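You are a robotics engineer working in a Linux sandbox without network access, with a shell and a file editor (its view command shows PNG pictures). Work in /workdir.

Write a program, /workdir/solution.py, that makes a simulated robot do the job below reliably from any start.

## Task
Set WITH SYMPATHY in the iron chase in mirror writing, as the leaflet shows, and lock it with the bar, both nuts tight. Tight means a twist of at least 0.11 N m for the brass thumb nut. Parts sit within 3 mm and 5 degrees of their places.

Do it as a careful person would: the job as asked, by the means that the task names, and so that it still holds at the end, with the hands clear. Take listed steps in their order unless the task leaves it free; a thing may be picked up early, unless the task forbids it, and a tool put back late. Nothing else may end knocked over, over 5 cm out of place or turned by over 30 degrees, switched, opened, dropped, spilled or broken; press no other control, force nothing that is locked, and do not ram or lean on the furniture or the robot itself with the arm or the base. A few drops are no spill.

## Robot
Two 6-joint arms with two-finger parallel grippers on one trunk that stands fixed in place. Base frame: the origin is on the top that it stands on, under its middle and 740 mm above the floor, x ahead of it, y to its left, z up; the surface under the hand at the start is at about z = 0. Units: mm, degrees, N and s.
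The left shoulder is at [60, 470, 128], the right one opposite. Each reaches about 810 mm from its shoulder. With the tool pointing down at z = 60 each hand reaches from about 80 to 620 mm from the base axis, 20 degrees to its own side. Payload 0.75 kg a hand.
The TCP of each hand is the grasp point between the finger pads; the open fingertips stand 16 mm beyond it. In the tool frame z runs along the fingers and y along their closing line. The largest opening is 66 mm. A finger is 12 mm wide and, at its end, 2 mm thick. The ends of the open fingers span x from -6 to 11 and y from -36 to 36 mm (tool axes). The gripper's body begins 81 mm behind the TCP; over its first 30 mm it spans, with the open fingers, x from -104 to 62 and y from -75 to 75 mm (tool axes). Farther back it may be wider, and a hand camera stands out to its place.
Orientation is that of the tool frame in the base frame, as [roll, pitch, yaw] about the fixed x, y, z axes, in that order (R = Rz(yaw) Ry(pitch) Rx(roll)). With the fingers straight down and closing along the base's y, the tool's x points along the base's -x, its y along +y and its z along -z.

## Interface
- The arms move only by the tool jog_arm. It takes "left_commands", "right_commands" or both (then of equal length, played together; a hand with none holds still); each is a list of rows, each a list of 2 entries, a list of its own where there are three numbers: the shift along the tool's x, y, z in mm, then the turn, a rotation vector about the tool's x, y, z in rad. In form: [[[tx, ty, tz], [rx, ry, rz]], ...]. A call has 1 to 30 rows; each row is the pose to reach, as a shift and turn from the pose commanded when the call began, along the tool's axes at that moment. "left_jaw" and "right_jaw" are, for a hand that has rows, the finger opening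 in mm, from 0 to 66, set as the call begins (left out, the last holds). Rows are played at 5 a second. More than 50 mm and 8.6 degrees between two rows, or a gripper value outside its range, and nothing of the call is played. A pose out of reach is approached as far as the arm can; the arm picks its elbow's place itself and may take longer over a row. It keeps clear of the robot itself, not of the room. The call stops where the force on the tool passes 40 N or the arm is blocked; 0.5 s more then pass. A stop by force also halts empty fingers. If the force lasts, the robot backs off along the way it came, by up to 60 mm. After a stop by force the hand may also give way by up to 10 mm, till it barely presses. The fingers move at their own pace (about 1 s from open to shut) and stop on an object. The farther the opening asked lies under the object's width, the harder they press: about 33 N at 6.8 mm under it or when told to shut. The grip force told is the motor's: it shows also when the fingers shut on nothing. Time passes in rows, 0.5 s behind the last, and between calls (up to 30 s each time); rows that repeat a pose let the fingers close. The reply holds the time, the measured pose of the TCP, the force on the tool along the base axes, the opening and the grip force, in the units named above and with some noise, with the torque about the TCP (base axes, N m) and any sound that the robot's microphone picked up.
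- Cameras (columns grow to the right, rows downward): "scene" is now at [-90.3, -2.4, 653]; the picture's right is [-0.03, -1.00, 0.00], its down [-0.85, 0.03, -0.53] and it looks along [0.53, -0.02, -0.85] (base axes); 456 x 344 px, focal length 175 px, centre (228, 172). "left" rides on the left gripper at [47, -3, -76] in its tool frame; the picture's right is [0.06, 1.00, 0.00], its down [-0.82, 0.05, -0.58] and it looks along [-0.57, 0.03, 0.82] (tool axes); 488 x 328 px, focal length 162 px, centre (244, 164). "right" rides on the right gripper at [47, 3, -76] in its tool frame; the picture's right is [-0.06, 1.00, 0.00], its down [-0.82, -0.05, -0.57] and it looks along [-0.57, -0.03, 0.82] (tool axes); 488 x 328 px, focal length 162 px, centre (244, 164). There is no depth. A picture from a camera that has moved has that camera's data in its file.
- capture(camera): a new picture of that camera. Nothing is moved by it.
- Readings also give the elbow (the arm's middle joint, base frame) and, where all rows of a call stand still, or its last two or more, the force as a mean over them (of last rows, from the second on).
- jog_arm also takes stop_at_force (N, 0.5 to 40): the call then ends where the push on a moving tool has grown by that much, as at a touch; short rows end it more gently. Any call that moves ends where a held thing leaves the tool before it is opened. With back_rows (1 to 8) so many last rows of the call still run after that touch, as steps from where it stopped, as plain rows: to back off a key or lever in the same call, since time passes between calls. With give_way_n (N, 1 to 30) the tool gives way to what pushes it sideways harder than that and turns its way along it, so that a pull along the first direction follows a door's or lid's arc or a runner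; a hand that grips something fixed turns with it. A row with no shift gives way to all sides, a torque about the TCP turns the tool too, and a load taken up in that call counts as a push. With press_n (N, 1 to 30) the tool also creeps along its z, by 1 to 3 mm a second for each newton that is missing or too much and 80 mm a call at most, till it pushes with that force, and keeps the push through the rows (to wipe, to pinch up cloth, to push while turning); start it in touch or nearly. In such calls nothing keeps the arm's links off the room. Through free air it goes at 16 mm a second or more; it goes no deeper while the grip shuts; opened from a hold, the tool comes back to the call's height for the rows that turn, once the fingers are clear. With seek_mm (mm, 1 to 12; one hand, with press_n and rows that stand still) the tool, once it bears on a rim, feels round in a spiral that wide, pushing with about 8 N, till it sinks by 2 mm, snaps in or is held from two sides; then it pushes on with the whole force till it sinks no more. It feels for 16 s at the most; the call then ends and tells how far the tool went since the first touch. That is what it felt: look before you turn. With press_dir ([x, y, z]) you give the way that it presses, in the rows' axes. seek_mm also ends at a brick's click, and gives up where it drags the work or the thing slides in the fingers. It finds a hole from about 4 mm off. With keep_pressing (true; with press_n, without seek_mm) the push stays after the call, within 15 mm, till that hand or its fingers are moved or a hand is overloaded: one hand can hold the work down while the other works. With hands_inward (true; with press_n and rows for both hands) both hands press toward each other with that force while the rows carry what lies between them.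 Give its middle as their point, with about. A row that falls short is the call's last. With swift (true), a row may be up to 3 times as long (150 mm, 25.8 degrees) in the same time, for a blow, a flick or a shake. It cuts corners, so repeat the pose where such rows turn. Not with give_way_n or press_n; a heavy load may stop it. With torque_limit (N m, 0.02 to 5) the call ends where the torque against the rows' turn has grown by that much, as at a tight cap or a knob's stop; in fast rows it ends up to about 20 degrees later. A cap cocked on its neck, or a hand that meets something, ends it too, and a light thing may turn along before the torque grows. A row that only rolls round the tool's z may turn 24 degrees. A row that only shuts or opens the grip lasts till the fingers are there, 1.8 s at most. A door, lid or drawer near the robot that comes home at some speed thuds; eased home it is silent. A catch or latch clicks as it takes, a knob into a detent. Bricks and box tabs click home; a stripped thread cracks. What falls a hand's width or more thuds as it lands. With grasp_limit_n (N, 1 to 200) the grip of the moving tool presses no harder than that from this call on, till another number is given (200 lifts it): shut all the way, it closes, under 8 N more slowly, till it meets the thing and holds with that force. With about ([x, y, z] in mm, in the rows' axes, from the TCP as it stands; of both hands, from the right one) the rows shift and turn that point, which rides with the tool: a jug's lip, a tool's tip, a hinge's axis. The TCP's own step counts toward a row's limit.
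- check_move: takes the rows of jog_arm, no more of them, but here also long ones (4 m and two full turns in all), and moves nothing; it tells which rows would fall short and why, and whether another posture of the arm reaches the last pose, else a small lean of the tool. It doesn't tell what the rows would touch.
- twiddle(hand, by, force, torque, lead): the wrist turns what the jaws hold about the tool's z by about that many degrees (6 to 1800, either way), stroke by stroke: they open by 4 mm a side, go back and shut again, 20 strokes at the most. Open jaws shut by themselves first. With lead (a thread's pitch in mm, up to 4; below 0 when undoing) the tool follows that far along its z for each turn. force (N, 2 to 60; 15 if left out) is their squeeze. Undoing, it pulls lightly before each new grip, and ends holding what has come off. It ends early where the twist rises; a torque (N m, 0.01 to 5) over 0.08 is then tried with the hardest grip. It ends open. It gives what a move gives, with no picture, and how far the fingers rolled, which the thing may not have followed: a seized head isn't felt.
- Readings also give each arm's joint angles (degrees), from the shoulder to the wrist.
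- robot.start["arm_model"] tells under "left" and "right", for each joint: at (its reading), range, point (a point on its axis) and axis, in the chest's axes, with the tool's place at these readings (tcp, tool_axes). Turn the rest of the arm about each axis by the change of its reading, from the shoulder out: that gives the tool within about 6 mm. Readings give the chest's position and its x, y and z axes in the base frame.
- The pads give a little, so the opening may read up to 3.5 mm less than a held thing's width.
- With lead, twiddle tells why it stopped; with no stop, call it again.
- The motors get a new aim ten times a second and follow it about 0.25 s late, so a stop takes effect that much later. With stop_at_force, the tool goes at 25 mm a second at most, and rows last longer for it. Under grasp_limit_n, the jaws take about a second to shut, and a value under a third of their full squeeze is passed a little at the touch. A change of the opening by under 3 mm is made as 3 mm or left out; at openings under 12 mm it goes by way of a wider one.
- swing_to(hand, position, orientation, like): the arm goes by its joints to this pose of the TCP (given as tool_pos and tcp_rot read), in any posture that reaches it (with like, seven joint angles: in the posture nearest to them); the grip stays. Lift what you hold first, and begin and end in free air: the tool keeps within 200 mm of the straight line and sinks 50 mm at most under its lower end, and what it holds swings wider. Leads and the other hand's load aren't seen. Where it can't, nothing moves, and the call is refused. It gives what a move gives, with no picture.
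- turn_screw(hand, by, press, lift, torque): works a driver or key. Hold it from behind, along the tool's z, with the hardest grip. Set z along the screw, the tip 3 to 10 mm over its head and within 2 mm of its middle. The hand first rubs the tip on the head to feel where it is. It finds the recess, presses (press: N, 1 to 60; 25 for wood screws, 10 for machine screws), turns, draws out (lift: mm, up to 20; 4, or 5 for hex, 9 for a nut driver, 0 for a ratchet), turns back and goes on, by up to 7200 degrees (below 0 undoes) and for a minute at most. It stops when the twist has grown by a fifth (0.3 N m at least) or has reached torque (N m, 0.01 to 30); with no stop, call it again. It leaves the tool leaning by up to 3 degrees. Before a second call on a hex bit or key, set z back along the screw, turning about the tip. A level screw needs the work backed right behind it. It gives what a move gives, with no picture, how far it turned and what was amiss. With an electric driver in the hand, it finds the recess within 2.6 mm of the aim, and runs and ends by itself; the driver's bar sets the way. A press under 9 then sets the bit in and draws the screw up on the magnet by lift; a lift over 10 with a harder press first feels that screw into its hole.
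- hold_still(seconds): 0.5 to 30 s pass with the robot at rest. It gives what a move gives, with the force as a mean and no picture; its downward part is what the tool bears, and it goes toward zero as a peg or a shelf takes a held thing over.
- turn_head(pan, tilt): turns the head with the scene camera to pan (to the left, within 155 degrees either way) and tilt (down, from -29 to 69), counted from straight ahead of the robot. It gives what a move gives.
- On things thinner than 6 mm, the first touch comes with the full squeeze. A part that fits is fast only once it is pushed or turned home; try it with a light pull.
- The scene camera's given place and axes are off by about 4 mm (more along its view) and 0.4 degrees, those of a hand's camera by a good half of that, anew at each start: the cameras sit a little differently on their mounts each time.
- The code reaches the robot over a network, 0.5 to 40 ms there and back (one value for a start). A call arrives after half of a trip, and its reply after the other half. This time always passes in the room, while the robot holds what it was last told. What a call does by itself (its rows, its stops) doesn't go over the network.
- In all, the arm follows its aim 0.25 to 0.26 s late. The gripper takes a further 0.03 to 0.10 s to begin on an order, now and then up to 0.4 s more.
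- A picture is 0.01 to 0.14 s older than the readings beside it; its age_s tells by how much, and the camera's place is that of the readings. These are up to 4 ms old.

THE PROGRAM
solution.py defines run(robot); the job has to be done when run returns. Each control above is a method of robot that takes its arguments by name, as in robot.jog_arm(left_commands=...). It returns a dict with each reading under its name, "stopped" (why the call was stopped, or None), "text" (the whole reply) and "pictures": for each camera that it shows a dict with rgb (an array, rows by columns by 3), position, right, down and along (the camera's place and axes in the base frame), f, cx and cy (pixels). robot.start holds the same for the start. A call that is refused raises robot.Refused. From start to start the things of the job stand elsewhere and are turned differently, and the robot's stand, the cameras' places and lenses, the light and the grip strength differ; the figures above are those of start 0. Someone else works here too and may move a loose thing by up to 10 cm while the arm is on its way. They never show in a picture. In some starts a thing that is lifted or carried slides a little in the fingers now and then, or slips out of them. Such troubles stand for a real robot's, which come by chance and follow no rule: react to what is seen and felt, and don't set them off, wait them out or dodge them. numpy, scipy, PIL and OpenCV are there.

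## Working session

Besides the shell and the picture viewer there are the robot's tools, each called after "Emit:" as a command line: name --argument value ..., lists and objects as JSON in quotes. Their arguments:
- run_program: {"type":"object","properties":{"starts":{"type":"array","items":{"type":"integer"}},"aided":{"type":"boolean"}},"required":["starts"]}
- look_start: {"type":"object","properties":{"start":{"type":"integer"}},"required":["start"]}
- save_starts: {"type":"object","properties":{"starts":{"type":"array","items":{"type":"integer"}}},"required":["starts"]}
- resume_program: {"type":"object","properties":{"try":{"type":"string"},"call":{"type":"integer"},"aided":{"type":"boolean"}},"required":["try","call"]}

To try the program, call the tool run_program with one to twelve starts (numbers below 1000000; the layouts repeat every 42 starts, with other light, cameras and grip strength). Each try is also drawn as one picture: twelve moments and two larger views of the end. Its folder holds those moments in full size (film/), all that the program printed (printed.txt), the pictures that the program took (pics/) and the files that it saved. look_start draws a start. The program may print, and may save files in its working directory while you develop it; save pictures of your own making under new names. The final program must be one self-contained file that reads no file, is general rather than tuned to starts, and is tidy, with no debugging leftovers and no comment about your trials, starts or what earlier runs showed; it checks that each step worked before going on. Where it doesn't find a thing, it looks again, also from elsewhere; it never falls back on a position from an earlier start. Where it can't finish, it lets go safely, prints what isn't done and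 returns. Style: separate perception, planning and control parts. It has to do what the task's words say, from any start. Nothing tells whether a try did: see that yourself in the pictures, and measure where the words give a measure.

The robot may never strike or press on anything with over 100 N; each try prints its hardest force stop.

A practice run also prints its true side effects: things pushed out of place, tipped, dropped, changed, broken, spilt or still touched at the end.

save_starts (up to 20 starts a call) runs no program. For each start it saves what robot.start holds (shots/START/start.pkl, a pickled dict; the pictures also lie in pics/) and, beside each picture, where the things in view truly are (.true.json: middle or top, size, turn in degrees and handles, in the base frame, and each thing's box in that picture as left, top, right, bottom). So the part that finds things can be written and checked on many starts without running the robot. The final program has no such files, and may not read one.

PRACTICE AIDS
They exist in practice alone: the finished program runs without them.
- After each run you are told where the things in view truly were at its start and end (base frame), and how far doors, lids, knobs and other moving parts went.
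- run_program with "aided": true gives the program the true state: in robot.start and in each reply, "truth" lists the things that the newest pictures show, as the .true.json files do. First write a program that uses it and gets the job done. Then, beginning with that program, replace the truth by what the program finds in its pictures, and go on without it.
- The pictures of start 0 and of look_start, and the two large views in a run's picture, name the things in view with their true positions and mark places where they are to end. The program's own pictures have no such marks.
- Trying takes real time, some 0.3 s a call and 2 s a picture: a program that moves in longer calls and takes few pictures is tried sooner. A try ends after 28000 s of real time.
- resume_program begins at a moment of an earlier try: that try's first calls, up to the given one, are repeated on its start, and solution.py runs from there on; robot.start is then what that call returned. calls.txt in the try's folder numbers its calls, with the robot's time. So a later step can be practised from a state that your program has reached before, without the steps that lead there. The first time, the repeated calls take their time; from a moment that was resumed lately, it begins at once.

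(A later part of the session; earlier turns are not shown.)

```bash
cd /workdir; cat src/80_*
```

```text
class Scout:
    """Moves the hands about and keeps the bench's parts up to date from their pictures."""

    LOW, HIGH = np.array([-225.0, -480.0]), np.array([205.0, 480.0])

    def __init__(self, robot):
        base = inverse(self._find_mat(robot))
        self.bench = Bench()
        self.arms = [Arm(robot, name, base) for name in ('left', 'right')]
        self.planner = Planner(self.bench, self.arms, base)

    @staticmethod
    def _find_mat(robot):
        mat = find_mat(robot.start['pictures']['scene'])
        for pan, tilt in itertools.product((0, 25, -25), (58, 45)):
            if mat is None:
                robot.turn_head(pan=pan, tilt=tilt)
                mat = find_mat(robot.capture(camera='scene')['pictures']['scene'])
        if mat is None:
            raise Trouble('the mat was not found')
        return mat

    def _go(self, arm, goal, **options):
        if not arm.in_step:
            arm.resume_aim()
        if np.linalg.norm(goal[:3, 3] - arm.tool()[:3, 3]) > 150:
            arm.anchor = np.eye(4)
        load = load_points(arm.load.shape, arm.held) if arm.load else None
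        path = self.planner.route(arm, arm.joints, goal, load, arm.load)
        if path is None:
            raise Trouble(f'no free way for the {arm.name} arm')
        arm.parked = False
        arm.follow(path, 50 if arm.load else 70, rest=1, **options)

    def park(self, arm):
        if not arm.parked:
            self._go(arm, arm.calibration.shoulder @ pose(tool_down(0), (250, 0, 90)))
            arm.parked = True

    def travel(self, arm, goal, jaw=None):
        """Takes a hand to a pose through free air, with the other arm out of the way."""
        for other in self.arms:
            if other is not arm:
                self.park(other)
        self._go(arm, goal, **({} if jaw is None else {arm.name + '_jaw': jaw}))

    def back_off(self, arm):
        """Draws a hand out of the parts along its fingers, then up."""
        if not arm.in_step:
            arm.resume_aim()
        tool = arm.tool()
        if apply(tool, TIP)[2] < SAFE_HEIGHT:
            arm.reach(tool @ shift(z=-12), 7)
            arm.reach(backed_off(tool), rest=1)

    def observe(self, stations):
        """The views from these arms and tool poses."""
        views = []
        for arm in sorted(self.arms, key=lambda arm: arm.parked):
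            goals = [tool for taker, tool in stations if taker is arm]
            while goals:
                goals.sort(key=lambda tool: -np.abs((arm.solve(tool) - arm.joints) * (3, 3, 3, 1, 1, 0.8)).max())
                try:
                    self.travel(arm, goals.pop(), 66)
                    views.append(arm.look())
                    say('  view', arm.name, arm.tool()[:3, 3], views[-1].located, len(arm.calibration.sightings), difference(arm.tool(), arm.calibration.tool(arm.joints)) * DD)  #dev
                except Trouble as trouble:
                    say('  view failed', trouble)  #dev
                    self.back_off(arm)
        return views

    def calibrate(self):
        """Lets each arm learn its errors from the mat, starting at a corner, where no grid line can be mistaken."""
        views = []
        for arm, side in zip(self.arms, (1, -1)):
            for x, y, yaw, tilt in ((-20, 310, 45, 0), (30, 400, -60, -12), (-60, 330, -20, 12), (60, 270, 80, 0)):
                choices = [pose(tool_down(side * (yaw + more) * DEG, tilt * DEG), (x, side * y, 135)) for more in (0, -30, 30, -60)]
                views += self.observe([(arm, tool) for tool in choices if self.planner.strain(arm, tool) < NEVER][:1])
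        return views

    def survey(self, low, high, views=()):
        """Looks over the table between two corners, forgets the loose parts that are gone and adds new ones."""
        low, high = np.maximum(low, self.LOW), np.minimum(high, self.HIGH)
        points = lattice(*[np.linspace(a, b, int((b - a) / 35) + 2) for a, b in zip(low, high)], [20.0])
        count = 3 + int(np.prod(high - low) / 26000)
        stations = self.planner.viewpoints(points, UP, count, (120,), (-15, 0, 15, 30), 25 + count * 1.5, views)
        views = list(views) + self.observe(stations)
        if len(views) > count:
            views = [arm.calibration.locate(view.picture, view.opening, False)
                     for arm in self.arms for view in views if view.calibration is arm.calibration]
        for part in [part for part in self.bench.parts if not part.set and part.shape is not CHASE]:
            if (part.centre[:2] > low).all() and (part.centre[:2] < high).all():
                chosen = views_of(views, apply(part.frame, part.shape.corners), 7)
                if not chosen or self.bench.fit(part, chosen).match < 0.5:
                    self.bench.parts.remove(part)
        self.bench.discover(views, low, high)
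        for part in [part for part in self.bench.parts if not part.sure and not part.studies]:
            self.study(part)
        say('bench', *['\n    ' + desc(part) for part in self.bench.parts])  #dev

    def study(self, part):
        """Looks at a part from several sides and reads it anew; drops it from the bench if nothing is there."""
        faces = np.vstack([np.eye(3), -np.eye(3)])
        normals = faces @ part.frame[:3, :3].T
        shown = normals[:, 2] > -0.5
        points = apply(part.frame, faces * part.shape.half)
        stations = self.planner.viewpoints(points[shown], normals[shown], 3, (80, 110), (-15, 0, 15, 30, 45), 25, part.views)
        views = part.views[-5:] + self.observe(stations)
        say('study', desc(part))  #dev
        self.bench.parts.remove(part)
        if part.shape.name in BLOCKS:
            found = [self.bench.best_block(views, part.frame, part.shape.half), self.bench.find_block(views, part.centre)]
        else:
            found = [self.bench.fit(Part(part.shape, part.frame), views, (7, 4, 2.5, 1.5))]
        best = max(filter(None, found), key=lambda other: other.gain, default=None)
        say('   ->', *[other and desc(other) for other in found])  #dev
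        if best and best.match > 0.42:
            best.studies = part.studies + 1
            self.bench.parts.append(best)

    def search(self, shape, place):
        """Looks for a missing part in ever wider circles."""
        say('search', shape.name, place)  #dev
        count = len(self.bench.parts)
        for radius in (45, 135, 1000):
            radius += shape.half.max() - 15
            self.survey(place[:2] - radius, place[:2] + radius)
            if len(self.bench.parts) > count:
                return

    def lose(self, part, place):
        self.bench.parts.remove(part)
        self.search(part.shape, place)

    def check_chase(self, view):
        """Measures the chase in a view; False if it isn't where it was."""
        chase, solids = self.bench.chase, self.bench.around(self.bench.chase)
        fits = [fit_edges(Part(CHASE, chase.frame), [view], solids, reaches, (give, give, 1e-3, 1e-5, 1e-5, give / 120))
                for give, reaches in ((0.15, (2, 1.5)), (2, (4, 2.5, 1.5)), (5, (12, 7, 4, 2.5, 1.5)))]
        best = fits[np.argmax([found.gain - doubt for found, doubt in zip(fits, (0, 5, 10))])]
        say('    chase', view.located, fits.index(best), *[f'{f.gain:.0f}' for f in fits], f'm{best.match:.2f}', best.centre[:2], f'{heading(best.frame) / DEG:.2f}')  #dev
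        if best.match > 0.45:
            self.bench.move(chase, best.frame)
        return best.match > 0.45

    def find_chase(self):
        """Finds the chase after it has been moved, with what is set in it."""
        old = self.bench.chase
        filling = [part for part in self.bench.parts if part.set]
        self.bench.parts = [part for part in self.bench.parts if part not in filling + [old]]
        self.survey(old.centre[:2] - 220, old.centre[:2] + 220)
        new = (self.bench.of(CHASE) or [old])[0]
        self.bench.parts = [part for part in self.bench.parts if not within(part, new)] + filling + [old]
        self.bench.move(old, new.frame)


def within(part, chase):
    return (np.abs(apply(inverse(chase.frame), part.centre))[:2] < CHASE_HALF[:2]).all()


class Setter:
    """Picks the parts and sets them in the chase."""

    def __init__(self, scout):
        self.scout, self.bench, self.planner = scout, scout.bench, scout.planner
        self.filled = [None] * len(SLOTS)

    def offset(self, part, slot):
        """A part's shift and turn from its place, in the chase's axes."""
        frame = inverse(self.bench.chase.frame) @ part.frame
        step = min((difference(frame @ turned, slot.frame) for turned in symmetries(part.shape)), key=lambda step: abs(step[5]))
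        return step * (1, 1, 1, 1, 1, part.shape is not NUT)

    def take(self, move):
        """Checks that the part is as expected, grips it and lifts it."""
        part, (_, arm, grasp, opening) = move.part, move.pick
        self.scout.travel(arm, backed_off(part.frame @ grasp.hold), opening)
        KIND[0] = 'pick'  #dev
        moved = self.bench.track(part, arm.look())
        say('    pick', moved, desc(self.bench.last))  #dev
        if moved is None:
            self.scout.lose(part, part.centre)
        if moved is None or moved > 4:
            raise Trouble(f'the {part.shape.name} was not where it had been seen')
        goal = part.frame @ grasp.hold
        arm.reach(goal @ shift(z=-22))
        arm.settle(goal @ shift(z=-22), 1.2, 3)
        arm.creep(goal)
        rep(arm, '    at', goal)  #dev
        if arm.miss(goal) > 3.5 or arm.settle(goal, 0.9, 3) > 2.5:
            raise Trouble(f'the fingers did not get round the {part.shape.name}')
        arm.set_jaw(0, 2)
        rep(arm, '    shut', goal)  #dev
        if not -4.5 < arm.opening - grasp.width < 1.5:
            arm.set_jaw(opening)
            raise Trouble(f'the grip on the {part.shape.name} failed')
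        held = inverse(arm.tool()) @ part.frame
        held = nudged(held, np.r_[0, -held[1, 3], 0, np.cross(held[:3, :3] @ grasp.hold[:3, 1], (0, 1, 0))])
        arm.load, arm.held, part.set, part.views = part, held, False, []
        tool = arm.tool()
        arm.reach(shift(z=15) @ tool, 8, free=False)
        arm.reach(shift(z=max(SAFE_HEIGHT - part.centre[2] + part.shape.half.min() + 10, 30)) @ tool, free=False)

    def check_load(self, arm):
        """Measures in a new picture how the part sits in the fingers. Returns the view."""
        KIND[0] = 'held'  #dev
        view, part = arm.look(), arm.load
        tool = arm.tool()
        tries = []
        for reaches in ((4, 2.5, 1.5), (12, 8, 4, 2.5, 1.5)):
            if not tries or tries[0].match < 0.6:
                tries.append(fit_edges(Part(part.shape, part.frame), [view], [], reaches, (3, 0.3, 1.5, 0.01, 0.1, 0.015), tool[:3, :3]))
        best = max(tries, key=lambda found: found.gain)
        say('    held', f'm{best.match:.2f} n{best.support:.0f}', difference(inverse(tool) @ best.frame, arm.held) * DD, arm.opening)  #dev
        if best.match < 0.4:
            raise Trouble(f'the {part.shape.name} is not seen in the fingers')
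        part.frame, arm.held = best.frame, inverse(tool) @ best.frame
        return view

    def let_go(self, arm, spare=11):
        part = arm.load
        part.frame, part.flat = arm.tool() @ arm.held, False
        arm.set_jaw(arm.opening + spare)
        arm.load = None
        self.scout.back_off(arm)

    def check_rest(self, arm, part, expected):
        """Finds a part that has just been put down."""
        KIND[0] = 'rest'  #dev
        view = arm.look()
        if within(part, self.bench.chase):
            self.scout.check_chase(view)
        part.frame = expected
        self.bench.fit(part, [view], (5, 3, 2, 1.5))
        say('    rest', desc(part), difference(part.frame, expected) * DD)  #dev
        if not part.sure:
            self.scout.study(part)
            if not any(np.linalg.norm(other.centre - part.centre) < 10 for other in self.bench.parts):
                self.scout.search(part.shape, part.centre)
            raise Trouble(f'the {part.shape.name} did not stay where it was put')

    def lay_down(self, arm, target, rest):
        part = arm.load
        self.scout.travel(arm, shift(z=55) @ target @ inverse(arm.held))
        self.check_load(arm)
        goal = shift(z=0.7) @ target @ inverse(arm.held)
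        arm.reach(shift(z=14) @ goal)
        arm.creep(goal)
        rep(arm, '    down', goal)  #dev
        self.let_go(arm)
        self.check_rest(arm, part, rest)

    def _tool(self, arm, target, x, y, z, roll=0.0):
        """The tool's pose that has the load so far from a target, in the chase's axes."""
        return self.bench.chase.frame @ nudged(target, np.array([x, y, z, roll, 0, 0])) @ inverse(arm.held)

    def _aim(self, arm):
        if not self.scout.check_chase(self.check_load(arm)):
            raise Trouble('the chase is not where it was')

    def _lower(self, arm, target, *offset):
        goal = self._tool(arm, target, *offset)
        arm.creep(goal)
        rep(arm, '    low', goal)  #dev
        if arm.miss(goal) > 3:
            raise Trouble(f'the {arm.load.shape.name} met something on its way down')

    def set_block(self, arm, index, target):
        """Lowers a block beside its place and slides it against the back and its neighbour."""
        spare = SLOTS[index].spare
        neighbour = index > 0 and SLOTS[index - 1].shape is not STRIP
        gap = max(self.offset(self.filled[index - 1], SLOTS[index - 1])[1], 0) if neighbour else 0
        if spare > 10:
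            entry, slides = (-4, gap + 4), [(1.5, gap + 3), (1, -1.8)]
        else:
            entry, slides = (-BLOCK_DEPTH - 4, spare - 4), [(-BLOCK_DEPTH - 3, spare + 1.2), (1.5, spare + 0.6), (1, 1)]
        self.scout.travel(arm, self._tool(arm, target, *entry, 45))
        self._aim(arm)
        arm.reach(self._tool(arm, target, *entry, 28), 12)
        self._lower(arm, target, *entry, 0.8)
        for slide in slides:
            arm.creep(self._tool(arm, target, *slide, 0.8), 4)
            rep(arm, '    slide', self._tool(arm, target, 0, 0, 0))  #dev
        self.let_go(arm)

    def set_strip(self, arm, index, target):
        """Dips one end of a strip in, touches the wall with it, and lays the strip a finger's room from the type."""
        back = min(SLOTS[index].spare - 1.3, 15)
        entry, roll = -back + 4 * (back < 15), 3 * DEG
        self.scout.travel(arm, self._tool(arm, target, entry, 2.5, 45))
        self._aim(arm)
        arm.reach(self._tool(arm, target, entry, 2.5, 30, roll), 12)
        self._lower(arm, target, entry, 2.5, 12.3, roll)
        arm.creep(self._tool(arm, target, entry, -2.3, 12.3, roll), 3)
        rep(arm, '    slide', self._tool(arm, target, entry, -2.3, 12.3, roll))  #dev
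        self._lower(arm, target, -back, -1, 3)
        self.let_go(arm, 5)

    def push_strip(self, part, slot):
        """Pushes a strip that lies in the chase up to the type, with shut fingers."""
        x, _, _, _, _, yaw = self.offset(part, slot)
        touch = self.bench.chase.frame @ slot.frame @ shift(-STRIP_HALF[0] - 6, 0, 4 - STRIP_HALF[2])
        choice = self.planner.easiest([touch @ pose(tool_down(side * np.pi / 2)) @ shift(*-TIP) for side in (-1, 1)])
        if choice is None:
            raise Trouble('the strip is out of reach')
        arm, tool = choice
        tool = inverse(self.bench.chase.frame) @ tool
        self.scout.travel(arm, self.bench.chase.frame @ shift(x - 5, 0, 55) @ tool, 0)
        self.scout.check_chase(arm.look())
        chase = self.bench.chase.frame
        arm.reach(chase @ shift(x - 5, 0, 16) @ tool)
        for ahead in (x - 5, 2.5, -4):
            arm.creep(chase @ shift(ahead) @ tool)
            rep(arm, '    push', chase @ tool)  #dev
        self.scout.back_off(arm)
        self.check_rest(arm, part, chase @ slot.frame)

    def thread_on(self, arm, target, holes):
        """Brings the load's holes over the studs and lowers it a little, again and again till they are in."""
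        above = STUD_TOP - target[2, 3] + arm.load.shape.half[2]
        feet = np.array([(0, y, -arm.load.shape.half[2]) for y in holes])
        self.scout.travel(arm, self._tool(arm, target, 0, 0, above + 22))
        self._aim(arm)
        for attempt in range(14):
            dither = rz(2.4 * attempt)[:2, 0] * 0.25 * max(attempt - 2, 0) ** 0.5 * 2
            arm.reach(self._tool(arm, target, *dither, above + 2.5), 6)
            self._aim(arm)
            arm.settle(self._tool(arm, target, *dither, above + 2), 0.45)
            rep(arm, '    over', self._tool(arm, target, *dither, above + 2))  #dev
            arm.creep(self._tool(arm, target, *dither, above - 3.5), 2)
            rep(arm, '    peck', self._tool(arm, target, *dither, above - 3.5))  #dev
            self._aim(arm)
            holes_at = apply(inverse(self.bench.chase.frame) @ arm.load.frame, feet)
            say('    holes', (holes_at - (STUD_X, 0, STUD_TOP)).ravel())  #dev
            if holes_at[:, 2].max() < STUD_TOP - 1.7:
                return
        raise Trouble(f'the {arm.load.shape.name} would not go on')

    def set_bar(self, arm, index, target):
        self.thread_on(arm, target, (-STUD_Y, STUD_Y))
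        arm.creep(self._tool(arm, target, 0, 0, 7), 3)
        rep(arm, '    low', self._tool(arm, target, 0, 0, 7))  #dev
        self.let_go(arm, 5)

    def set_nut(self, arm, index, target):
        self.thread_on(arm, target, (0,))
        part, tool = arm.load, inverse(self.bench.chase.frame) @ arm.tool()
        hold = pose(rz(heading(tool) - np.pi)) @ NUT_HOLD
        arm.load = None
        for height in (3.7, 1.7, 0, 0, 0):
            reply = arm.twiddle(by=720, lead=1.0, torque=0.2)
            say('    twiddle', reply['clock'], reply['stopped'], [l for l in reply['text'].split('\n') if not l.startswith(('left', 'right', 'clock', 'chest', 'head'))], reply[arm.name + '_torque'], arm.opening)  #dev
            goal = self.bench.chase.frame @ shift(*target[:3, 3] + (height + 2) * UP) @ hold
            rep(arm, '    after', goal)  #dev
            arm.set_jaw(38)
            arm.reach(goal, 4)
            view = arm.look()
            self.scout.check_chase(view)
            part.frame = self.bench.chase.frame @ shift(z=height) @ target
            fit_edges(part, [view], [], (4, 2.5, 1.5), (0.4, 0.4, 3, 0.01, 0.01, 0.01))
            say('    nut', f'm{part.match:.2f}', self.offset(part, SLOTS[index]) * DD)  #dev
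            if reply.get('fingers rolled', 720) < 700:
                break
            arm.settle(self.bench.chase.frame @ shift(*target[:3, 3] + (height + 2) * UP) @ hold, 0.6)
        self.scout.back_off(arm)

    def fill(self, index):
        """Makes one move toward having a slot filled."""
        slot = SLOTS[index]
        loose = [part for part in self.bench.of(slot.shape) if not part.set]
        for part in loose:
            step = self.offset(part, slot)
            if slot.shape is STRIP and -25 < step[0] < -1.2 and abs(step[2]) < 2 and np.abs(step[3:5]).max() < 2 * DEG:
                return self.push_strip(part, slot)
        inside = [part for part in self.bench.parts if not part.set and part.shape is not CHASE and within(part, self.bench.chase)]
        strays = [part for part in inside if part not in loose]
        parts = [part for part in loose if part in inside] or [part for part in loose if part.sure] or loose
        if not strays and not parts:
            return self.look_for(slot.shape)
        goals = [self.bench.chase.frame @ slot.frame @ turned for turned in symmetries(slot.shape)]
        t0 = time.process_time()  #dev
        move = self.planner.relay(strays[0]) if strays else self.planner.next_move(parts, goals)
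        if move is None:
            raise Trouble(f'no way was found to grip the {slot.shape.name}')
        arm = move.pick.arm
        say(f'move {index} {desc(move.part)} {arm.name} cost {move.cost:.1f} open {move.pick.opening} tilt {lean(move.part.frame @ move.pick.grasp.hold @ pose(ry(np.pi))) / DEG:.0f}', 'direct' if move.rest is None else move.target[:3, 3], f'cpu {time.process_time() - t0:.1f}')  #dev
        self.carry(move, index)

    def carry(self, move, index):
        part, arm, origin = move.part, move.pick.arm, move.part.frame
        target = inverse(self.bench.chase.frame) @ move.target
        try:
            self.take(move)
            if move.rest is not None:
                return self.lay_down(arm, move.target, move.rest)
            {STRIP: self.set_strip, BAR: self.set_bar, NUT: self.set_nut}.get(part.shape, self.set_block)(arm, index, target)
            self.check_rest(arm, part, part.frame)
        except Trouble:
            self.planner.failures.append((arm, origin @ move.pick.grasp.hold))
            self.recover(arm, origin)
            raise

    def recover(self, arm, origin):
        """Gets a hand clear after trouble; what it still holds goes back, what it lost is looked for."""
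        part, where = arm.load, arm.tool()[:3, 3]
        if part and (arm.opening < 5 or 'left the tool' in str(arm.reply['stopped'])):
            arm.load = None
        self.scout.back_off(arm)
        if arm.load:
            self.lay_down(arm, origin, origin)
        elif part:
            self.scout.lose(part, where)

    def look_for(self, shape):
        doubtful = [part for part in self.bench.parts if not part.sure and not part.set]
        if doubtful:
            self.scout.study(min(doubtful, key=lambda part: part.studies))
        else:
            self.scout.survey(self.scout.LOW, self.scout.HIGH)

    def is_home(self, part, slot, tolerance):
        step = self.offset(part, slot)
        return np.linalg.norm(step[:3]) < tolerance and np.linalg.norm(step[3:]) < 3 * DEG

    def work(self):
        for index, slot in enumerate(SLOTS):
            for attempt in range(10):
                home = [part for part in self.bench.of(slot.shape) if not part.set and self.is_home(part, slot, 2.0 + (slot.spare < 4))]
                if home:
                    say('HOME', index, slot.shape.name, self.offset(home[0], slot) * DD, 't', max(arm.reply['clock'] for arm in self.scout.arms), f'cpu {time.process_time():.0f}')  #dev
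                    self.filled[index], home[0].set = home[0], True
                    break
                if index >= STOP[0]: return  #dev
                try:
                    self.fill(index)
                except Trouble as trouble:
                    say('TROUBLE', trouble)  #dev
            else:
                raise Trouble(f'the {slot.shape.name} could not be set')


def run(robot):
    robot = Logged(robot)  #dev
    scout = Scout(robot)
    try:
        scout.survey(scout.LOW, scout.HIGH, scout.calibrate())
        Setter(scout).work()
    except Trouble as trouble:
        print('Not done:', trouble)
    for arm in scout.arms:
        scout.park(arm)
```

```bash
cd /workdir; cat dev/devhead.py dev/build.sh dev/ed.py dev/replay.py; ls dev runs; wc -l dev/data.py
```

```text
import sys, time, pickle, os
sys.path.insert(0, '/workdir/dev')
from base import Logged
np.set_printoptions(precision=2, suppress=True, linewidth=200)
cv2.setNumThreads(1)
_log = open('dev.txt' if '/runs/' in os.getcwd() else os.environ.get('DEVLOG', '/dev/null'), 'w', buffering=1)
KIND, STOP, DD = ['survey'], [99], np.array([1, 1, 1, 57.3, 57.3, 57.3])
def say(*a): print(*a, file=_log)
def desc(p): return f"{p.shape.name}({p.centre[0]:.1f},{p.centre[1]:.1f},{p.centre[2]:.1f}) y{heading(p.frame)/DEG:.0f} t{lean(p.frame)/DEG:.0f} m{p.match:.2f} g{p.gain:.0f} v{len(p.views)}{'F' * p.flat}{'?' * (not p.sure)}"
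def rep(a, label, T):
    r = a.reply; t = a.tool()
    say(label, 't', r['clock'], (difference(t, T) * DD).round(1), 'F', r[a.name + '_wrist_force'], 'o', r[a.name + '_opening'], r[a.name + '_grasp_force'])
#!/bin/bash
# build.sh [extra python line] : dev build; build.sh final : tidy build
cd /workdir
cat src/*.py dev/devhead.py > dev/sol.py
if [ "$1" = final ]; then cat src/*.py | grep -v '#dev$' > solution.py
elif [ -f "$1" ]; then cat dev/sol.py "$1" > solution.py
else (cat dev/sol.py; echo "$1") > solution.py; fi
python3 -c "import ast;ast.parse(open('solution.py').read())"; python3 -m pyflakes solution.py 2>/dev/null | head
def sub(f,a,b):
    import glob
    f=glob.glob(f'/workdir/src/{f}*')[0]; s=open(f).read(); assert s.count(a)==1,(f,s.count(a),a); open(f,'w').write(s.replace(a,b))
def cut(f,a,b,new):
    import glob
    f=glob.glob(f'/workdir/src/{f}*')[0]; s=open(f).read(); assert s.count(a)==1,(f,s.count(a),a); i=s.index(a); j=s.index(b,i+1) if b else len(s); open(f,'w').write(s[:i]+new+s[j:])
import sys,glob; sys.path.insert(0,'/workdir/dev')
from data import *
import sol
class End(Exception): pass
class Replay:
    class Refused(Exception): pass
    def __init__(s,d,stop=None):
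        s.L=[e for e in load(d) if not e[0].startswith('note')]; s.start=s.L[0][2]; s.i=1; s.stop=stop
    def note(s,*a,**k): pass
    def __getattr__(s,name):
        def f(**k):
            if name=='check_move' and (s.i>=len(s.L) or not s.L[s.i][0].endswith('check_move')): return {'text':'ok'}
            while name!='check_move' and s.i<len(s.L) and s.L[s.i][0].endswith('check_move'): s.i+=1
            if s.i>=len(s.L) or (s.stop and s.i>=s.stop): raise End()
            n,_,r=s.L[s.i]; s.i+=1
            if n=='refused:'+name: raise s.Refused(r)
            if n!=name: raise End(f'diverged at {s.i}: {n} vs {name}')
            return r
        return f
def rundir(n,st=None): return sorted(glob.glob(f'/workdir/runs/{int(n):03d}_start{"*" if st is None else st}'))[0]
def views(d):
    L=load(d); V=[]; i=0
    for n,k,r in L:
        if not n.startswith('note'): i+=1
        if isinstance(r,dict) and 'clock' in r: clock=r['clock']
        if n=='capture': last=r['pictures'].get(k['camera'])
        if n=='note:view':
            v=View(last['rgb'],k['frame'],k['lens']); v.__dict__.update({a:b for a,b in k.items() if a not in('frame','lens')}); v.call=i-1; v.clock=clock; V.append(v)
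    cast={h:np.median([c for c in (v.colour_cast() for v in V if v.hand==h) if c is not None] or [np.ones(3)],0) for h in ('left','right')}
    for v in V: v.classify(cast[v.hand],v.mount,v.opening)
    return V
def pic(v,parts=(),s=2,labels=False,solids=[]):
    im=cv2.resize(PAL[v.labels] if labels else np.uint8(255*(v.rgb/255.)**.75),None,fx=s,fy=s,interpolation=cv2.INTER_CUBIC)
    for p in parts:
        for q in np.int32((v.project(apply(p.frame,visible_edges(v,p.shape.edges,p.frame,solids+(p.solids() if len(p.shape.boxes)>1 else []))[:,:3]))*s-.5)*8): cv2.circle(im,tuple(map(int,q)),8,(255,0,0),-1,cv2.LINE_AA,3)
    return im[::-1,::-1]
if __name__=='__main__':
    # replay.py run start t0 t1 [out] : pictures between two clock times
    V=[v for v in views(rundir(sys.argv[1],sys.argv[2])) if float(sys.argv[3])<=v.clock<=float(sys.argv[4])]
    print([(v.clock,v.kind,v.call) for v in V]); s=float(sys.argv[5]) if len(sys.argv)>5 else 1
    montage([pic(v,s=s) for v in V[:6]],2 if s>1 or len(V)<5 else 3,'/workdir/tmp/o.png')
dev:
__pycache__
base.py
build.sh
data.py
devhead.py
e_disc.py
ed.py
efit.py
grid.py
plot.py
replay.py
sol.py
x_bar0.py
x_close.py
x_fine.py
x_nut0.py
x_probe.py
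x_push.py
x_survey.py
xlib.py

runs:
002_start1
005_start0
006_start0
006_start1
007_start2
007_start3
008_start11
009_start0
009_start13
010_start15
010_start19
010_start25
010_start3
010_start36
010_start37
010_start38
010_start41
010_start7
010_start9
011_start11
012_start0
012_start37
013_start11
014_start11
015_start11
016_start11
016_start53
017_start11
018_start11
019_start0
019_start11
019_start25
019_start7
64 dev/data.py
```

```bash
cd /workdir; cat dev/data.py | head -70; grep -v -E "seed|view " runs/019_start0/dev.txt | cut -c1-170 | sed -n 1,110p
```

```text
import sys; sys.path.insert(0,'/workdir/dev')
from sol import *
from base import load
import glob,pickle,os
np.set_printoptions(precision=2,suppress=True,linewidth=200)
def dataset(d):
    L=load(d); st=L[0][2]; views=[]; fingers=[]; calib={}; last=None
    yc=None
    for n,k,r in L:
        if n=='capture': last=r['pictures'].get(k['camera'])
        if n=='note:view':
            v=View(last['rgb'],k['frame'],k['lens']); v.hand=k['hand']; v.kind=k['kind']; v.located=k['located']; v.opening=k.get('opening',66.); v.mount=k.get('mount'); views.append(v)
        if n=='note:fingers': fingers.append(dict(k,rgb=last['rgb']))
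        if n=='note:calib': calib[k['hand']]=k
    for v in views:
        if v.mount is None and v.hand in calib: v.mount=calib[v.hand]['mount']
    yc=min((-65,-15,35,85,135,235),key=lambda y:abs(y-find_y(st)))
    truth=[dict(t,centre=np.array(t['centre'])-[340,yc,0]) for t in st.get('truth',[])]
    return dict(views=views,fingers=fingers,calib=calib,truth=truth,yc=yc,start=st)
def find_y(st):
    return [t for t in st['truth'] if 'chase' in t['name']][0]['centre'][1]
def ortho(v,x0,x1,y0,y1,z,s=6):
    xs=np.arange(x1,x0,-1/s); ys=np.arange(y1,y0,-1/s)
    P=np.stack([*np.meshgrid(xs,ys,indexing='ij'),np.full((len(xs),len(ys)),z)],-1)
    uv=(v.project(P)-.5).astype(np.float32)
    return cv2.remap(v.rgb,uv[...,0],uv[...,1],cv2.INTER_CUBIC)
def montage(ims,cols,out):
    h=max(i.shape[0] for i in ims);w=max(i.shape[1] for i in ims)
    ims=[cv2.copyMakeBorder(np.ascontiguousarray(i),0,h-i.shape[0]+2,0,w-i.shape[1]+2,0) for i in ims]
    while len(ims)%cols: ims.append(np.zeros_like(ims[0]))
    cv2.imwrite(out,np.vstack([np.hstack(ims[i:i+cols]) for i in range(0,len(ims),cols)])[...,::-1])
_S={}
def scene(n):
    if not _S: _S.update(pickle.load(open('/workdir/tmp/set.pkl','rb')))
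    if n is None: return sorted(_S)
    D=_S[n]; V=[]
    for d in D['views']:
        v=View(cv2.imdecode(d['rgb'],1),d['frame'].copy(),d['lens']); v.hand,v.kind,v.mount,v.opening=d['hand'],d['kind'],d['mount'],d['opening']; v.located=True; V.append(v)
    cast={h:np.median([c for c in (v.colour_cast() for v in V if v.hand==h) if c is not None],0) for h in ('left','right')}
    for v in V: v.classify(cast[v.hand],v.mount,v.opening)
    return V,D['truth'],D['yc']
PAL=np.uint8([[0,0,0],[0,90,0],[150,150,150],[90,90,200],[255,170,80],[255,255,0]])
def crop(v,p,mm,size=150,rgb=None):
    p=np.array(p,float); u=v.project(p); d=((p-v.frame[:3,3])@v.frame[:3,2]); s=size/2/(mm*v.lens[0]/d)
    M=np.array([[-s,0,size/2+s*(u[0]-.5)],[0,-s,size/2+s*(u[1]-.5)]]); return cv2.warpAffine(v.rgb if rgb is None else rgb,M,(size,size),flags=cv2.INTER_CUBIC)
def show(views,frame,half=None,part=None,size=130,mm=38,labels=False,solids=[]):
    ims=[]
    for v in views:
        p=frame[:3,3]; u=v.project(p); d=((p-v.frame[:3,3])@v.frame[:3,2]); s=size/2/(mm*v.lens[0]/d)
        im=crop(v,p,mm,size,PAL[v.labels] if labels else np.uint8(255*(v.rgb/255.)**.7)).copy(); to=lambda P:np.int32((size/2-s*(v.project(P)-u))*8)
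        if part is not None:
            for q in to(apply(frame,visible_edges(v,part.shape.edges,frame,solids)[:,:3])): cv2.circle(im,tuple(map(int,q)),5,(255,0,0),-1,cv2.LINE_AA,3)
        elif half is not None:
            c=to(apply(frame,Silhouettes.SIGNS*half))
            for a,b in Silhouettes.EDGES: cv2.line(im,tuple(map(int,c[a])),tuple(map(int,c[b])),(255,0,0),1,cv2.LINE_AA,3)
        ims.append(im)
    return ims
def mosaic(V,z=15,s=1,x0=-240,x1=260,y0=-520,y1=520):
    xs=np.arange(x1,x0,-1/s); ys=np.arange(y1,y0,-1/s)
    P=np.stack([*np.meshgrid(xs,ys,indexing='ij'),np.full((len(xs),len(ys)),z)],-1); acc=0; W=1e-30
    for v in V:
        d=v.frame[:3,3]-P; w=(unit(d)[...,2]**12*(v.labels_at(P.reshape(-1,3)).reshape(P.shape[:2])>0))[...,None]**2
        uv=(v.project(P)-.5).astype(np.float32); acc=acc+w*cv2.remap(v.rgb,uv,None,cv2.INTER_LINEAR); W=W+w
    return np.uint8(acc/W)
bench 
    chase(-42.5,0.3,20.3) y0 t0 m0.90 g426 v7F 
    bar(71.7,0.2,18.5) y-0 t0 m0.79 g192 v7F 
    nut(30.0,135.1,21.5) y1 t0 m0.90 g136 v7F 
    nut(-2.0,-148.9,21.5) y3 t0 m0.89 g119 v7F 
    strip(82.8,-346.9,17.4) y11 t0 m0.94 g266 v7F 
    strip(81.9,280.3,17.4) y147 t0 m0.94 g282 v7F 
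    T(-35.9,157.1,22.5) y180 t0 m0.89 g149 v7F 
    S(-121.9,147.8,22.5) y167 t0 m0.83 g187 v7F 
    H(90.8,133.2,22.5) y-179 t0 m0.83 g186 v7F 
    Y(-1.9,-273.6,22.5) y2 t0 m0.87 g187 v7F 
    A(-73.9,340.3,22.5) y10 t0 m0.86 g261 v7F 
    Y(-181.8,-109.7,11.5) y-166 t0 m0.79 g172 v7F 
    T(123.7,-225.8,22.5) y59 t0 m0.82 g193 v7F 
    H(-103.8,-142.7,22.5) y-140 t0 m0.78 g175 v7F 
    M(-138.8,88.9,22.5) y168 t0 m0.75 g246 v7F 
    P(-182.0,-401.2,11.5) y-94 t0 m0.65 g87 v5F 
    butterfly(-120.9,-392.9,22.5) y-98 t0 m0.88 g283 v7F 
    W(-171.1,274.1,11.5) y58 t0 m0.81 g278 v7F 
    butterfly(-76.1,421.7,17.6) y-119 t14 m0.88 g274 v7 
    I(26.0,-206.7,22.5) y22 t0 m0.82 g138 v7F
move 0 butterfly(-120.9,-392.9,22.5) y-98 t0 m0.88 g283 v7F right cost 0.4 open 44 tilt 0 direct cpu 0.1
    pick 0.33574256547708275 butterfly(-121.1,-392.7,22.5) y-98 t0 m0.92 g53 v0?
    at t 76.1 [ 0.2  0.7 -0.5 -0.  -0.2  0.2] F [0.0, 1.2, 2.3] o 44.0 0.1
    shut t 77.2 [-0.1  0.8 -1.1  0.1  0.   0.4] F [1.4, 0.2, 5.3] o 28.8 33.1
    held m0.79 n97 [ 0.9   0.02  0.42  0.06 -0.54 -0.  ] 28.8
    chase True 0 48 51 51 m0.87 [-42.49   0.15] 0.04
    low t 85.5 [ 0.2 -0.3 -1.8 -0.3 -0.  -0. ] F [1.1, 1.6, 4.5] o 28.8 33.2
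    slide t 86.6 [-0.   2.6 -0.5 -0.4 -0.  -0. ] F [-2.9, -5.0, -0.4] o 28.8 33.5
    slide t 87.8 [-1.   0.  -1.  -0.1  0.   0.3] F [3.6, 6.4, -0.7] o 28.8 32.3
    chase True 0 53 55 55 m0.88 [-42.5    0.09] 0.05
    rest butterfly(-6.2,-63.6,28.8) y-90 t0 m0.93 g49 v1F [-0.4   0.42  1.01  0.12 -0.02 -0.23]
HOME 0 butterfly [-1.43  0.47 -0.   -0.   -0.    0.05] t 91.2 cpu 10
move 1 W(-171.1,274.1,11.5) y58 t0 m0.81 g278 v7F left cost 1.6 open 43 tilt 0 [-69.  250.   22.5] cpu 1.4
    pick 0.06810108413834323 W(-171.1,274.2,11.5) y58 t0 m0.85 g52 v0?
    at t 102.3 [ 0.  -0.2  0.3  0.   0.1 -0.2] F [-0.3, -0.4, 1.9] o 43.1 0.1
    shut t 103.7 [ 0.5 -0.  -0.1 -0.   0.1 -0. ] F [0.0, 0.3, 7.5] o 27.9 33.0
    held m0.68 n92 [-0.56 -0.06 -0.56 -0.01  0.95 -0.08] 27.9
    down t 110.7 [ 0.4 -0.7 -0.4 -0.1 -0.1 -0.3] F [0.3, -0.2, 1.7] o 27.9 32.9
    rest W(-68.7,248.8,22.5) y-0 t0 m0.88 g56 v1F [ 0.28 -1.25  0.   -0.    0.   -0.25]
move 1 W(-68.7,248.8,22.5) y-0 t0 m0.88 g56 v1F left cost 0.1 open 44 tilt 0 direct cpu 0.0
    pick 0.2677793187813463 W(-68.5,248.7,22.5) y-0 t0 m0.90 g58 v0?
    at t 121.8 [ 0.2  0.1 -1.3  0.1  0.2 -0. ] F [0.0, -1.0, 1.8] o 43.7 0.1
    shut t 126.7 [-0.1  0.3 -0.3 -0.  -0.  -0.2] F [1.2, 0.1, 0.3] o 28.8 32.9
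    held m0.65 n97 [-0.31  0.   -0.31  0.03  1.57  0.  ] 28.8
    chase True 0 10 15 16 m0.60 [-42.49   0.1 ] 0.05
    low t 135.5 [ 0.5 -0.3  0.2 -0.1 -0.1 -0.1] F [0.9, -1.0, 1.1] o 28.8 32.6
    slide t 136.7 [ 0.1  3.1 -0.3 -0.  -0.1 -0.1] F [-3.8, 6.0, 0.5] o 28.8 32.6
    slide t 137.8 [ 0.1  0.8 -0.1  0.2  0.   0. ] F [-4.6, 7.1, -0.6] o 28.8 32.8
    chase True 0 19 20 20 m0.72 [-42.49   0.1 ] 0.05
    rest W(-4.9,-27.0,28.8) y-90 t0 m0.79 g46 v1F [-0.25 -0.48  0.11 -0.16 -0.04  0.02]
HOME 1 W [-0.15  0.38 -0.   -0.    0.    0.05] t 141.2 cpu 13
move 2 I(26.0,-206.7,22.5) y22 t0 m0.82 g138 v7F right cost 0.3 open 44 tilt 0 direct cpu 0.0
    pick 0.18691188058998556 I(26.1,-206.7,22.5) y22 t0 m0.89 g34 v0?
    at t 150.2 [-0.3  0.2  0.1  0.1 -0.4 -0.1] F [0.4, 0.1, 1.0] o 43.7 0.1
    shut t 151.3 [-0.8  0.3 -0.9  0.2 -0.1  0.4] F [0.1, -0.3, 2.8] o 28.8 33.1
    held m0.60 n47 [ 1.66 -0.02  0.27  0.01  0.9   0.01] 28.8
    chase True 1 11 18 18 m0.71 [-42.11   0.58] 0.31
    low t 159.1 [-0.7  0.8  3.4 -0.1  0.1 -0.1] F [3.5, 7.2, 0.3] o 28.8 32.8
    held m0.61 n47 [-0.1  -0.03  0.   -0.01  0.12  0.08] 28.8
    down t 167.0 [ 0.5  0.6  3.6  0.2 -0.2 -0. ] F [-0.2, 0.0, 8.9] o 28.8 33.1
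    rest I(28.9,-205.0,22.5) y22 t0 m0.88 g33 v1F [ 2.91  1.73 -0.    0.    0.    0.2 ]
TROUBLE the I met something on its way down
move 2 I(28.9,-205.0,22.5) y22 t0 m0.88 g33 v1F right cost 0.6 open 44 tilt 10 direct cpu 0.1
    pick 0.9294342678132644 I(28.1,-204.9,22.5) y22 t0 m0.74 g20 v0?
    at t 178.8 [ 0.3  0.2  0.8 -0.1  0.2 -0. ] F [0.1, 0.7, 1.8] o 43.7 0.0
    shut t 180.1 [ 0.8  0.6 -0.2  0.1 -0.   0. ] F [-0.1, 0.8, 5.3] o 28.8 33.1
    held m0.85 n44 [ 1.65 -0.01  0.45 -0.02  1.8   0.11] 28.8
    chase True 0 30 31 30 m0.82 [-42.12   0.55] 0.31
    low t 191.4 [-0.5 -1.2  0.9 -0.2 -0.2 -0. ] F [0.9, 0.0, 1.4] o 28.8 33.0
    slide t 192.5 [ 0.1  3.2  0.3 -0.4 -0.1 -0. ] F [-3.8, -5.4, 0.3] o 28.8 32.8
    slide t 193.9 [-1.6  1.7  1.9  0.5 -0.3  0.3] F [4.6, 10.9, -1.0] o 28.8 33.2
    chase True 0 26 30 30 m0.79 [-42.12   0.53] 0.31
    rest I(-7.0,-5.0,28.8) y89 t0 m0.78 g22 v1F [-1.08 -0.42 -1.95 -0.53  0.27 -1.97]
move 2 I(-7.0,-5.0,28.8) y89 t0 m0.78 g22 v1F left cost 1.9 open 44 tilt 10 direct cpu 0.0
    pick 0.23836610015542384 I(-7.2,-5.0,28.8) y89 t0 m0.86 g22 v0?
    at t 206.8 [-0.7  0.2  2.3 -0.  -0.2 -0.1] F [0.1, -0.7, 2.0] o 43.7 0.1
    shut t 211.4 [ 0.7 -0.8  0.3 -0.2 -0.2 -0. ] F [1.0, -2.3, 0.1] o 28.8 33.4
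    held m0.82 n44 [-0.06  0.    0.13 -0.02  0.37  0.11] 28.8
    chase True 0 34 37 38 m0.78 [-42.1    0.45] 0.31
    low t 217.8 [-0.2  0.8  1.4  0.  -0.2 -0.1] F [0.9, -1.1, 1.3] o 28.8 32.7
    slide t 219.0 [ 0.1  3.3  1.7  0.1 -0.1 -0.1] F [-4.3, 4.1, 0.8] o 28.8 33.3
    slide t 220.1 [0.1 0.6 1.7 0.  0.1 0.1] F [-4.7, 7.9, 2.6] o 28.8 33.0
    chase True 1 38 44 44 m0.89 [-42.11  -0.02] -0.04
    rest I(-4.9,-6.1,28.8) y91 t0 m0.82 g22 v1F [-0.64 -0.16 -1.72 -0.04 -0.08  0.16]
HOME 2 I [-0.49  1.16 -0.    0.    0.    0.59] t 223.5 cpu 14
move 3 T(-35.9,157.1,22.5) y180 t0 m0.89 g149 v7F left cost 0.0 open 44 tilt 0 direct cpu 0.1
    pick None T(-35.7,156.7,22.5) y-180 t0 m0.24 g-12 v0?
search T [-35.95 157.08  22.5 ]
bench 
    chase(-42.1,-0.0,20.3) y-0 t0 m0.90 g426 v7F 
    bar(71.7,0.2,18.5) y-0 t0 m0.79 g192 v7F 
    nut(30.0,135.1,21.5) y1 t0 m0.90 g136 v7F 
    nut(-2.0,-148.9,21.5) y3 t0 m0.89 g119 v7F 
    strip(82.8,-346.9,17.4) y11 t0 m0.94 g266 v7F 
    strip(81.9,280.3,17.4) y147 t0 m0.94 g282 v7F 
    S(-121.9,147.8,22.5) y167 t0 m0.83 g187 v7F 
    H(90.8,133.2,22.5) y-179 t0 m0.83 g186 v7F 
    Y(-1.9,-273.6,22.5) y2 t0 m0.87 g187 v7F 
    A(-73.9,340.3,22.5) y10 t0 m0.86 g261 v7F 
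    Y(-181.8,-109.7,11.5) y-166 t0 m0.79 g172 v7F 
    T(123.7,-225.8,22.5) y59 t0 m0.82 g193 v7F 
    H(-103.8,-142.7,22.5) y-140 t0 m0.78 g175 v7F 
    M(-138.8,88.9,22.5) y168 t0 m0.75 g246 v7F 
    P(-182.0,-401.2,11.5) y-94 t0 m0.65 g87 v5F 
    butterfly(-5.9,-63.8,28.8) y-90 t0 m0.93 g49 v1F 
    W(-4.6,-27.2,28.8) y-90 t0 m0.79 g46 v1F 
    butterfly(-76.1,421.7,17.6) y-119 t14 m0.88 g274 v7 
    I(-4.9,-6.1,28.8) y91 t0 m0.82 g22 v1F
bench 
```

View /workdir/tmp/o.png

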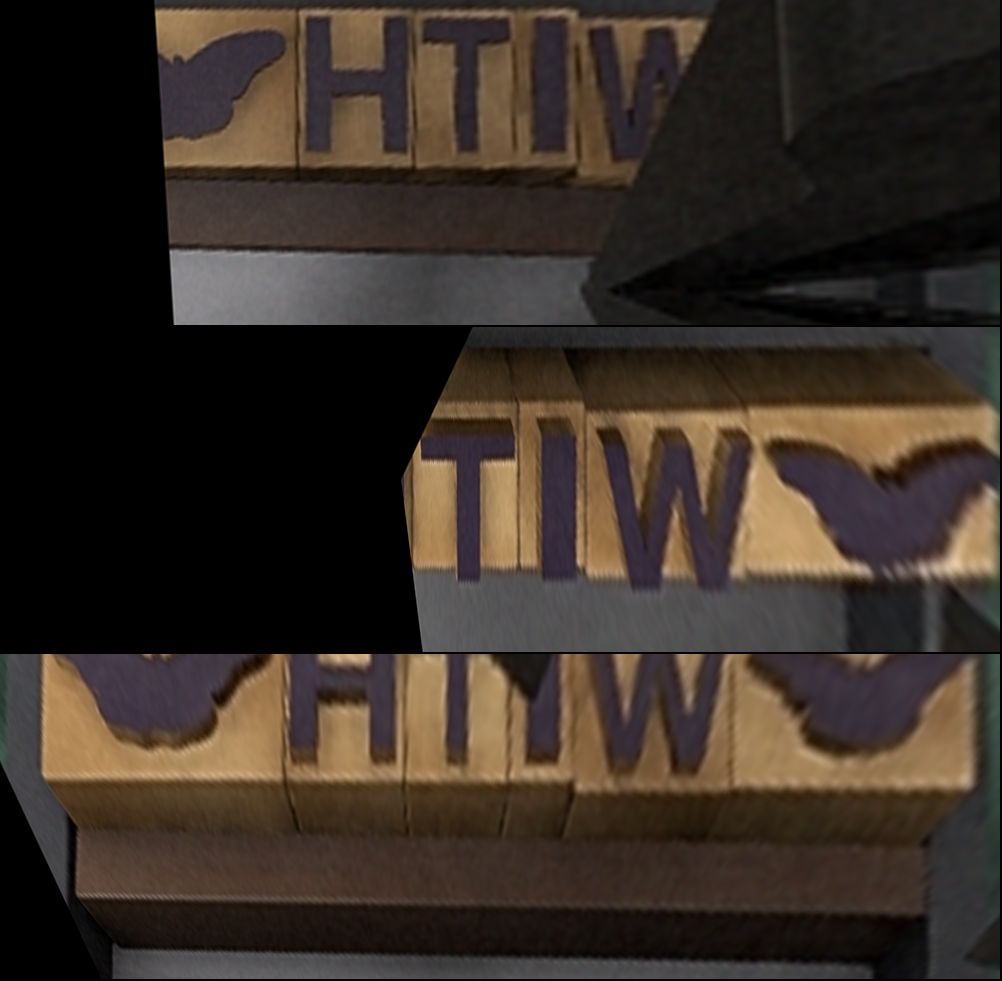

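```bash
cd /workdir; grep -l "move .* bar" runs/019_*/dev.txt; grep -v -E "seed|view |^    [A-Za-z]+\(" runs/019_start0/dev.txt | grep -A14 -E "^move 6" | cut -c1-150 | head -40; for f in $(grep -l "move .* bar" runs/019_*/dev.txt | head -1); do grep -v -E "seed|view |^    [A-Za-z]+\(" $f | grep -m1 -A32 "move .* bar" | cut -c1-160; done
```

```text
runs/019_start0/dev.txt
runs/019_start25/dev.txt
runs/019_start7/dev.txt
move 6 strip(81.8,280.2,17.4) y147 t0 m0.94 g166 v4F left cost 0.1 open 28 tilt 0 direct cpu 0.1
    pick 0.2997012742460428 strip(81.6,279.9,17.4) y147 t0 m0.91 g29 v0?
    at t 332.8 [ 0.2 -0.3  1.3 -0.2  0.  -0.1] F [-0.1, -0.6, 1.8] o 27.9 0.1
    shut t 337.5 [ 0.7 -0.1  1.  -0.1 -0.2 -0.3] F [-0.7, 0.3, 0.5] o 12.7 32.9
    held m0.87 n41 [-0.56 -0.05 -0.61 -0.02  0.62 -0.23] 12.7
    chase True 0 12 14 15 m0.68 [-42.2    0.02] -0.02
    low t 346.2 [ 0.   0.7 -0.4 -0.   0.  -0. ] F [1.1, -0.4, 1.0] o 12.7 33.3
    slide t 347.3 [ 0.5  1.5 -1.2  0.5  0.1 -0. ] F [-3.5, 6.7, 0.9] o 12.7 32.7
    low t 348.8 [ 0.5  1.3 -2.   0.5  0.1 -0.2] F [3.4, -5.7, -1.9] o 12.7 33.3
    chase True 0 20 19 18 m0.76 [-42.19   0.03] -0.02
    rest strip(-40.8,1.4,23.7) y-0 t0 m0.85 g26 v1F [-0.18  0.94 -1.05 -0.5  -0.1   0.05]
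    chase True 0 15 17 17 m0.78 [-42.19   0.03] -0.02
    push t 356.5 [-19.   -0.1   0.1  -0.1   0.    0.1] F [1.6, 0.4, 1.5] o 0.0 25.7
    push t 358.4 [-2.5 -1.2  1.  -0.   0.2 -0.4] F [-6.1, 6.4, 3.9] o 0.0 25.7
    push t 359.6 [-3.8  0.3 -1.2  0.2 -0.1 -0. ] F [1.7, -5.8, -0.8] o 0.0 25.7
move 15 bar(71.7,0.2,18.5) y-0 t0 m0.79 g192 v7F left cost 0.5 open 36 tilt 0 [92.  25.  18.5] cpu 0.9
    pick 0.059277475796269484 bar(71.7,0.2,18.5) y0 t0 m0.92 g39 v0?
    at t 870.8 [-0.  -0.2 -0.2  0.   0.   0. ] F [2.0, -1.0, 0.6] o 35.6 0.1
    shut t 872.1 [-0.1  0.2 -1.3  0.1  0.   0.3] F [-0.5, 1.9, 4.5] o 21.4 33.4
    held m0.91 n58 [-0.3  -0.    0.01 -0.01  0.1  -0.15] 21.4
    down t 878.3 [0.4 0.4 0.4 0.2 0.4 0.1] F [0.0, 0.4, 0.0] o 21.4 33.0
    rest bar(91.5,25.0,18.5) y0 t0 m0.92 g38 v1F [-0.46  0.    0.   -0.    0.    0.03]
move 15 bar(91.5,25.0,18.5) y0 t0 m0.92 g38 v1F left cost 0.5 open 36 tilt 0 [92.  75.  18.5] cpu 0.9
    pick 0.21730323543585733 bar(91.5,25.2,18.5) y0 t0 m0.92 g38 v0?
    at t 890.6 [-0.9  0.1 -0.6 -0.1  0.1  0.2] F [0.6, -0.1, 0.3] o 36.3 0.0
TROUBLE the fingers did not get round the bar
move 15 bar(91.5,25.2,18.5) y0 t0 m0.92 g38 v2F left cost 0.5 open 36 tilt 0 [92.  75.  18.5] cpu 0.9
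    pick 0.15031544488048626 bar(91.6,25.2,18.5) y0 t0 m0.93 g39 v0?
    at t 907.7 [ 0.1 -1.   5.1 -0.3 -0.3  0. ] F [-0.9, -0.4, 1.9] o 36.3 0.1
TROUBLE the fingers did not get round the bar
move 15 bar(91.6,25.2,18.5) y0 t0 m0.92 g38 v3F right cost 1.9 open 36 tilt 20 [ 92.  -25.   18.5] cpu 1.0
    pick 0.08561255762792801 bar(91.6,25.1,18.5) y0 t0 m0.89 g39 v0?
    at t 923.1 [-1.4  2.2 -0.8 -0.   0.  -0.1] F [-4.8, -7.2, 0.1] o 36.0 0.1
TROUBLE the fingers did not get round the bar
move 15 bar(91.6,25.1,18.5) y0 t0 m0.92 g38 v4F right cost 2.4 open 36 tilt 20 [ 92.  -25.   18.5] cpu 1.0
    pick 0.35877384095208875 bar(91.7,25.1,18.5) y-0 t0 m0.90 g37 v0?
    at t 940.7 [ 1.1  0.5  0.8  0.1 -0.2 -0. ] F [-4.9, -6.4, -0.1] o 36.0 0.1
TROUBLE the fingers did not get round the bar
move 15 bar(91.7,25.1,18.5) y-0 t0 m0.92 g38 v5F left cost 2.9 open 36 tilt 20 [92.  75.  18.5] cpu 1.0
    pick 0.3898815933909649 bar(91.5,25.1,18.5) y0 t0 m0.95 g44 v0?
    at t 959.6 [ 0.5 -1.2  1.8 -0.3 -0.5  0.2] F [-1.2, 1.9, 0.8] o 36.3 0.1
    shut t 962.1 [-0.3 -0.2  0.6 -0.  -0.2  0.1] F [-0.8, 1.1, 0.9] o 21.4 32.6
    held m0.88 n66 [-0.11 -0.01 -0.25  0.   -0.25 -0.01] 21.4
    down t 968.2 [-0.8 -0.1  0.5  0.1  0.1  0.1] F [0.9, -0.2, -0.3] o 21.4 33.4
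    rest bar(90.5,75.1,18.5) y-0 t0 m0.94 g43 v1F [-1.5   0.06  0.   -0.    0.   -0.01]
move 15 bar(90.5,75.1,18.5) y-0 t0 m0.94 g43 v1F left cost 0.6 open 36 tilt 0 [ 69.  250.   18.5] cpu 0.9
    pick 0.265226344028935 bar(90.4,75.1,18.5) y-0 t0 m0.93 g39 v0?
    at t 977.2 [-0.7  0.   1.4 -0.1  0.   0. ] F [0.1, -0.3, 1.6] o 36.3 0.0
```

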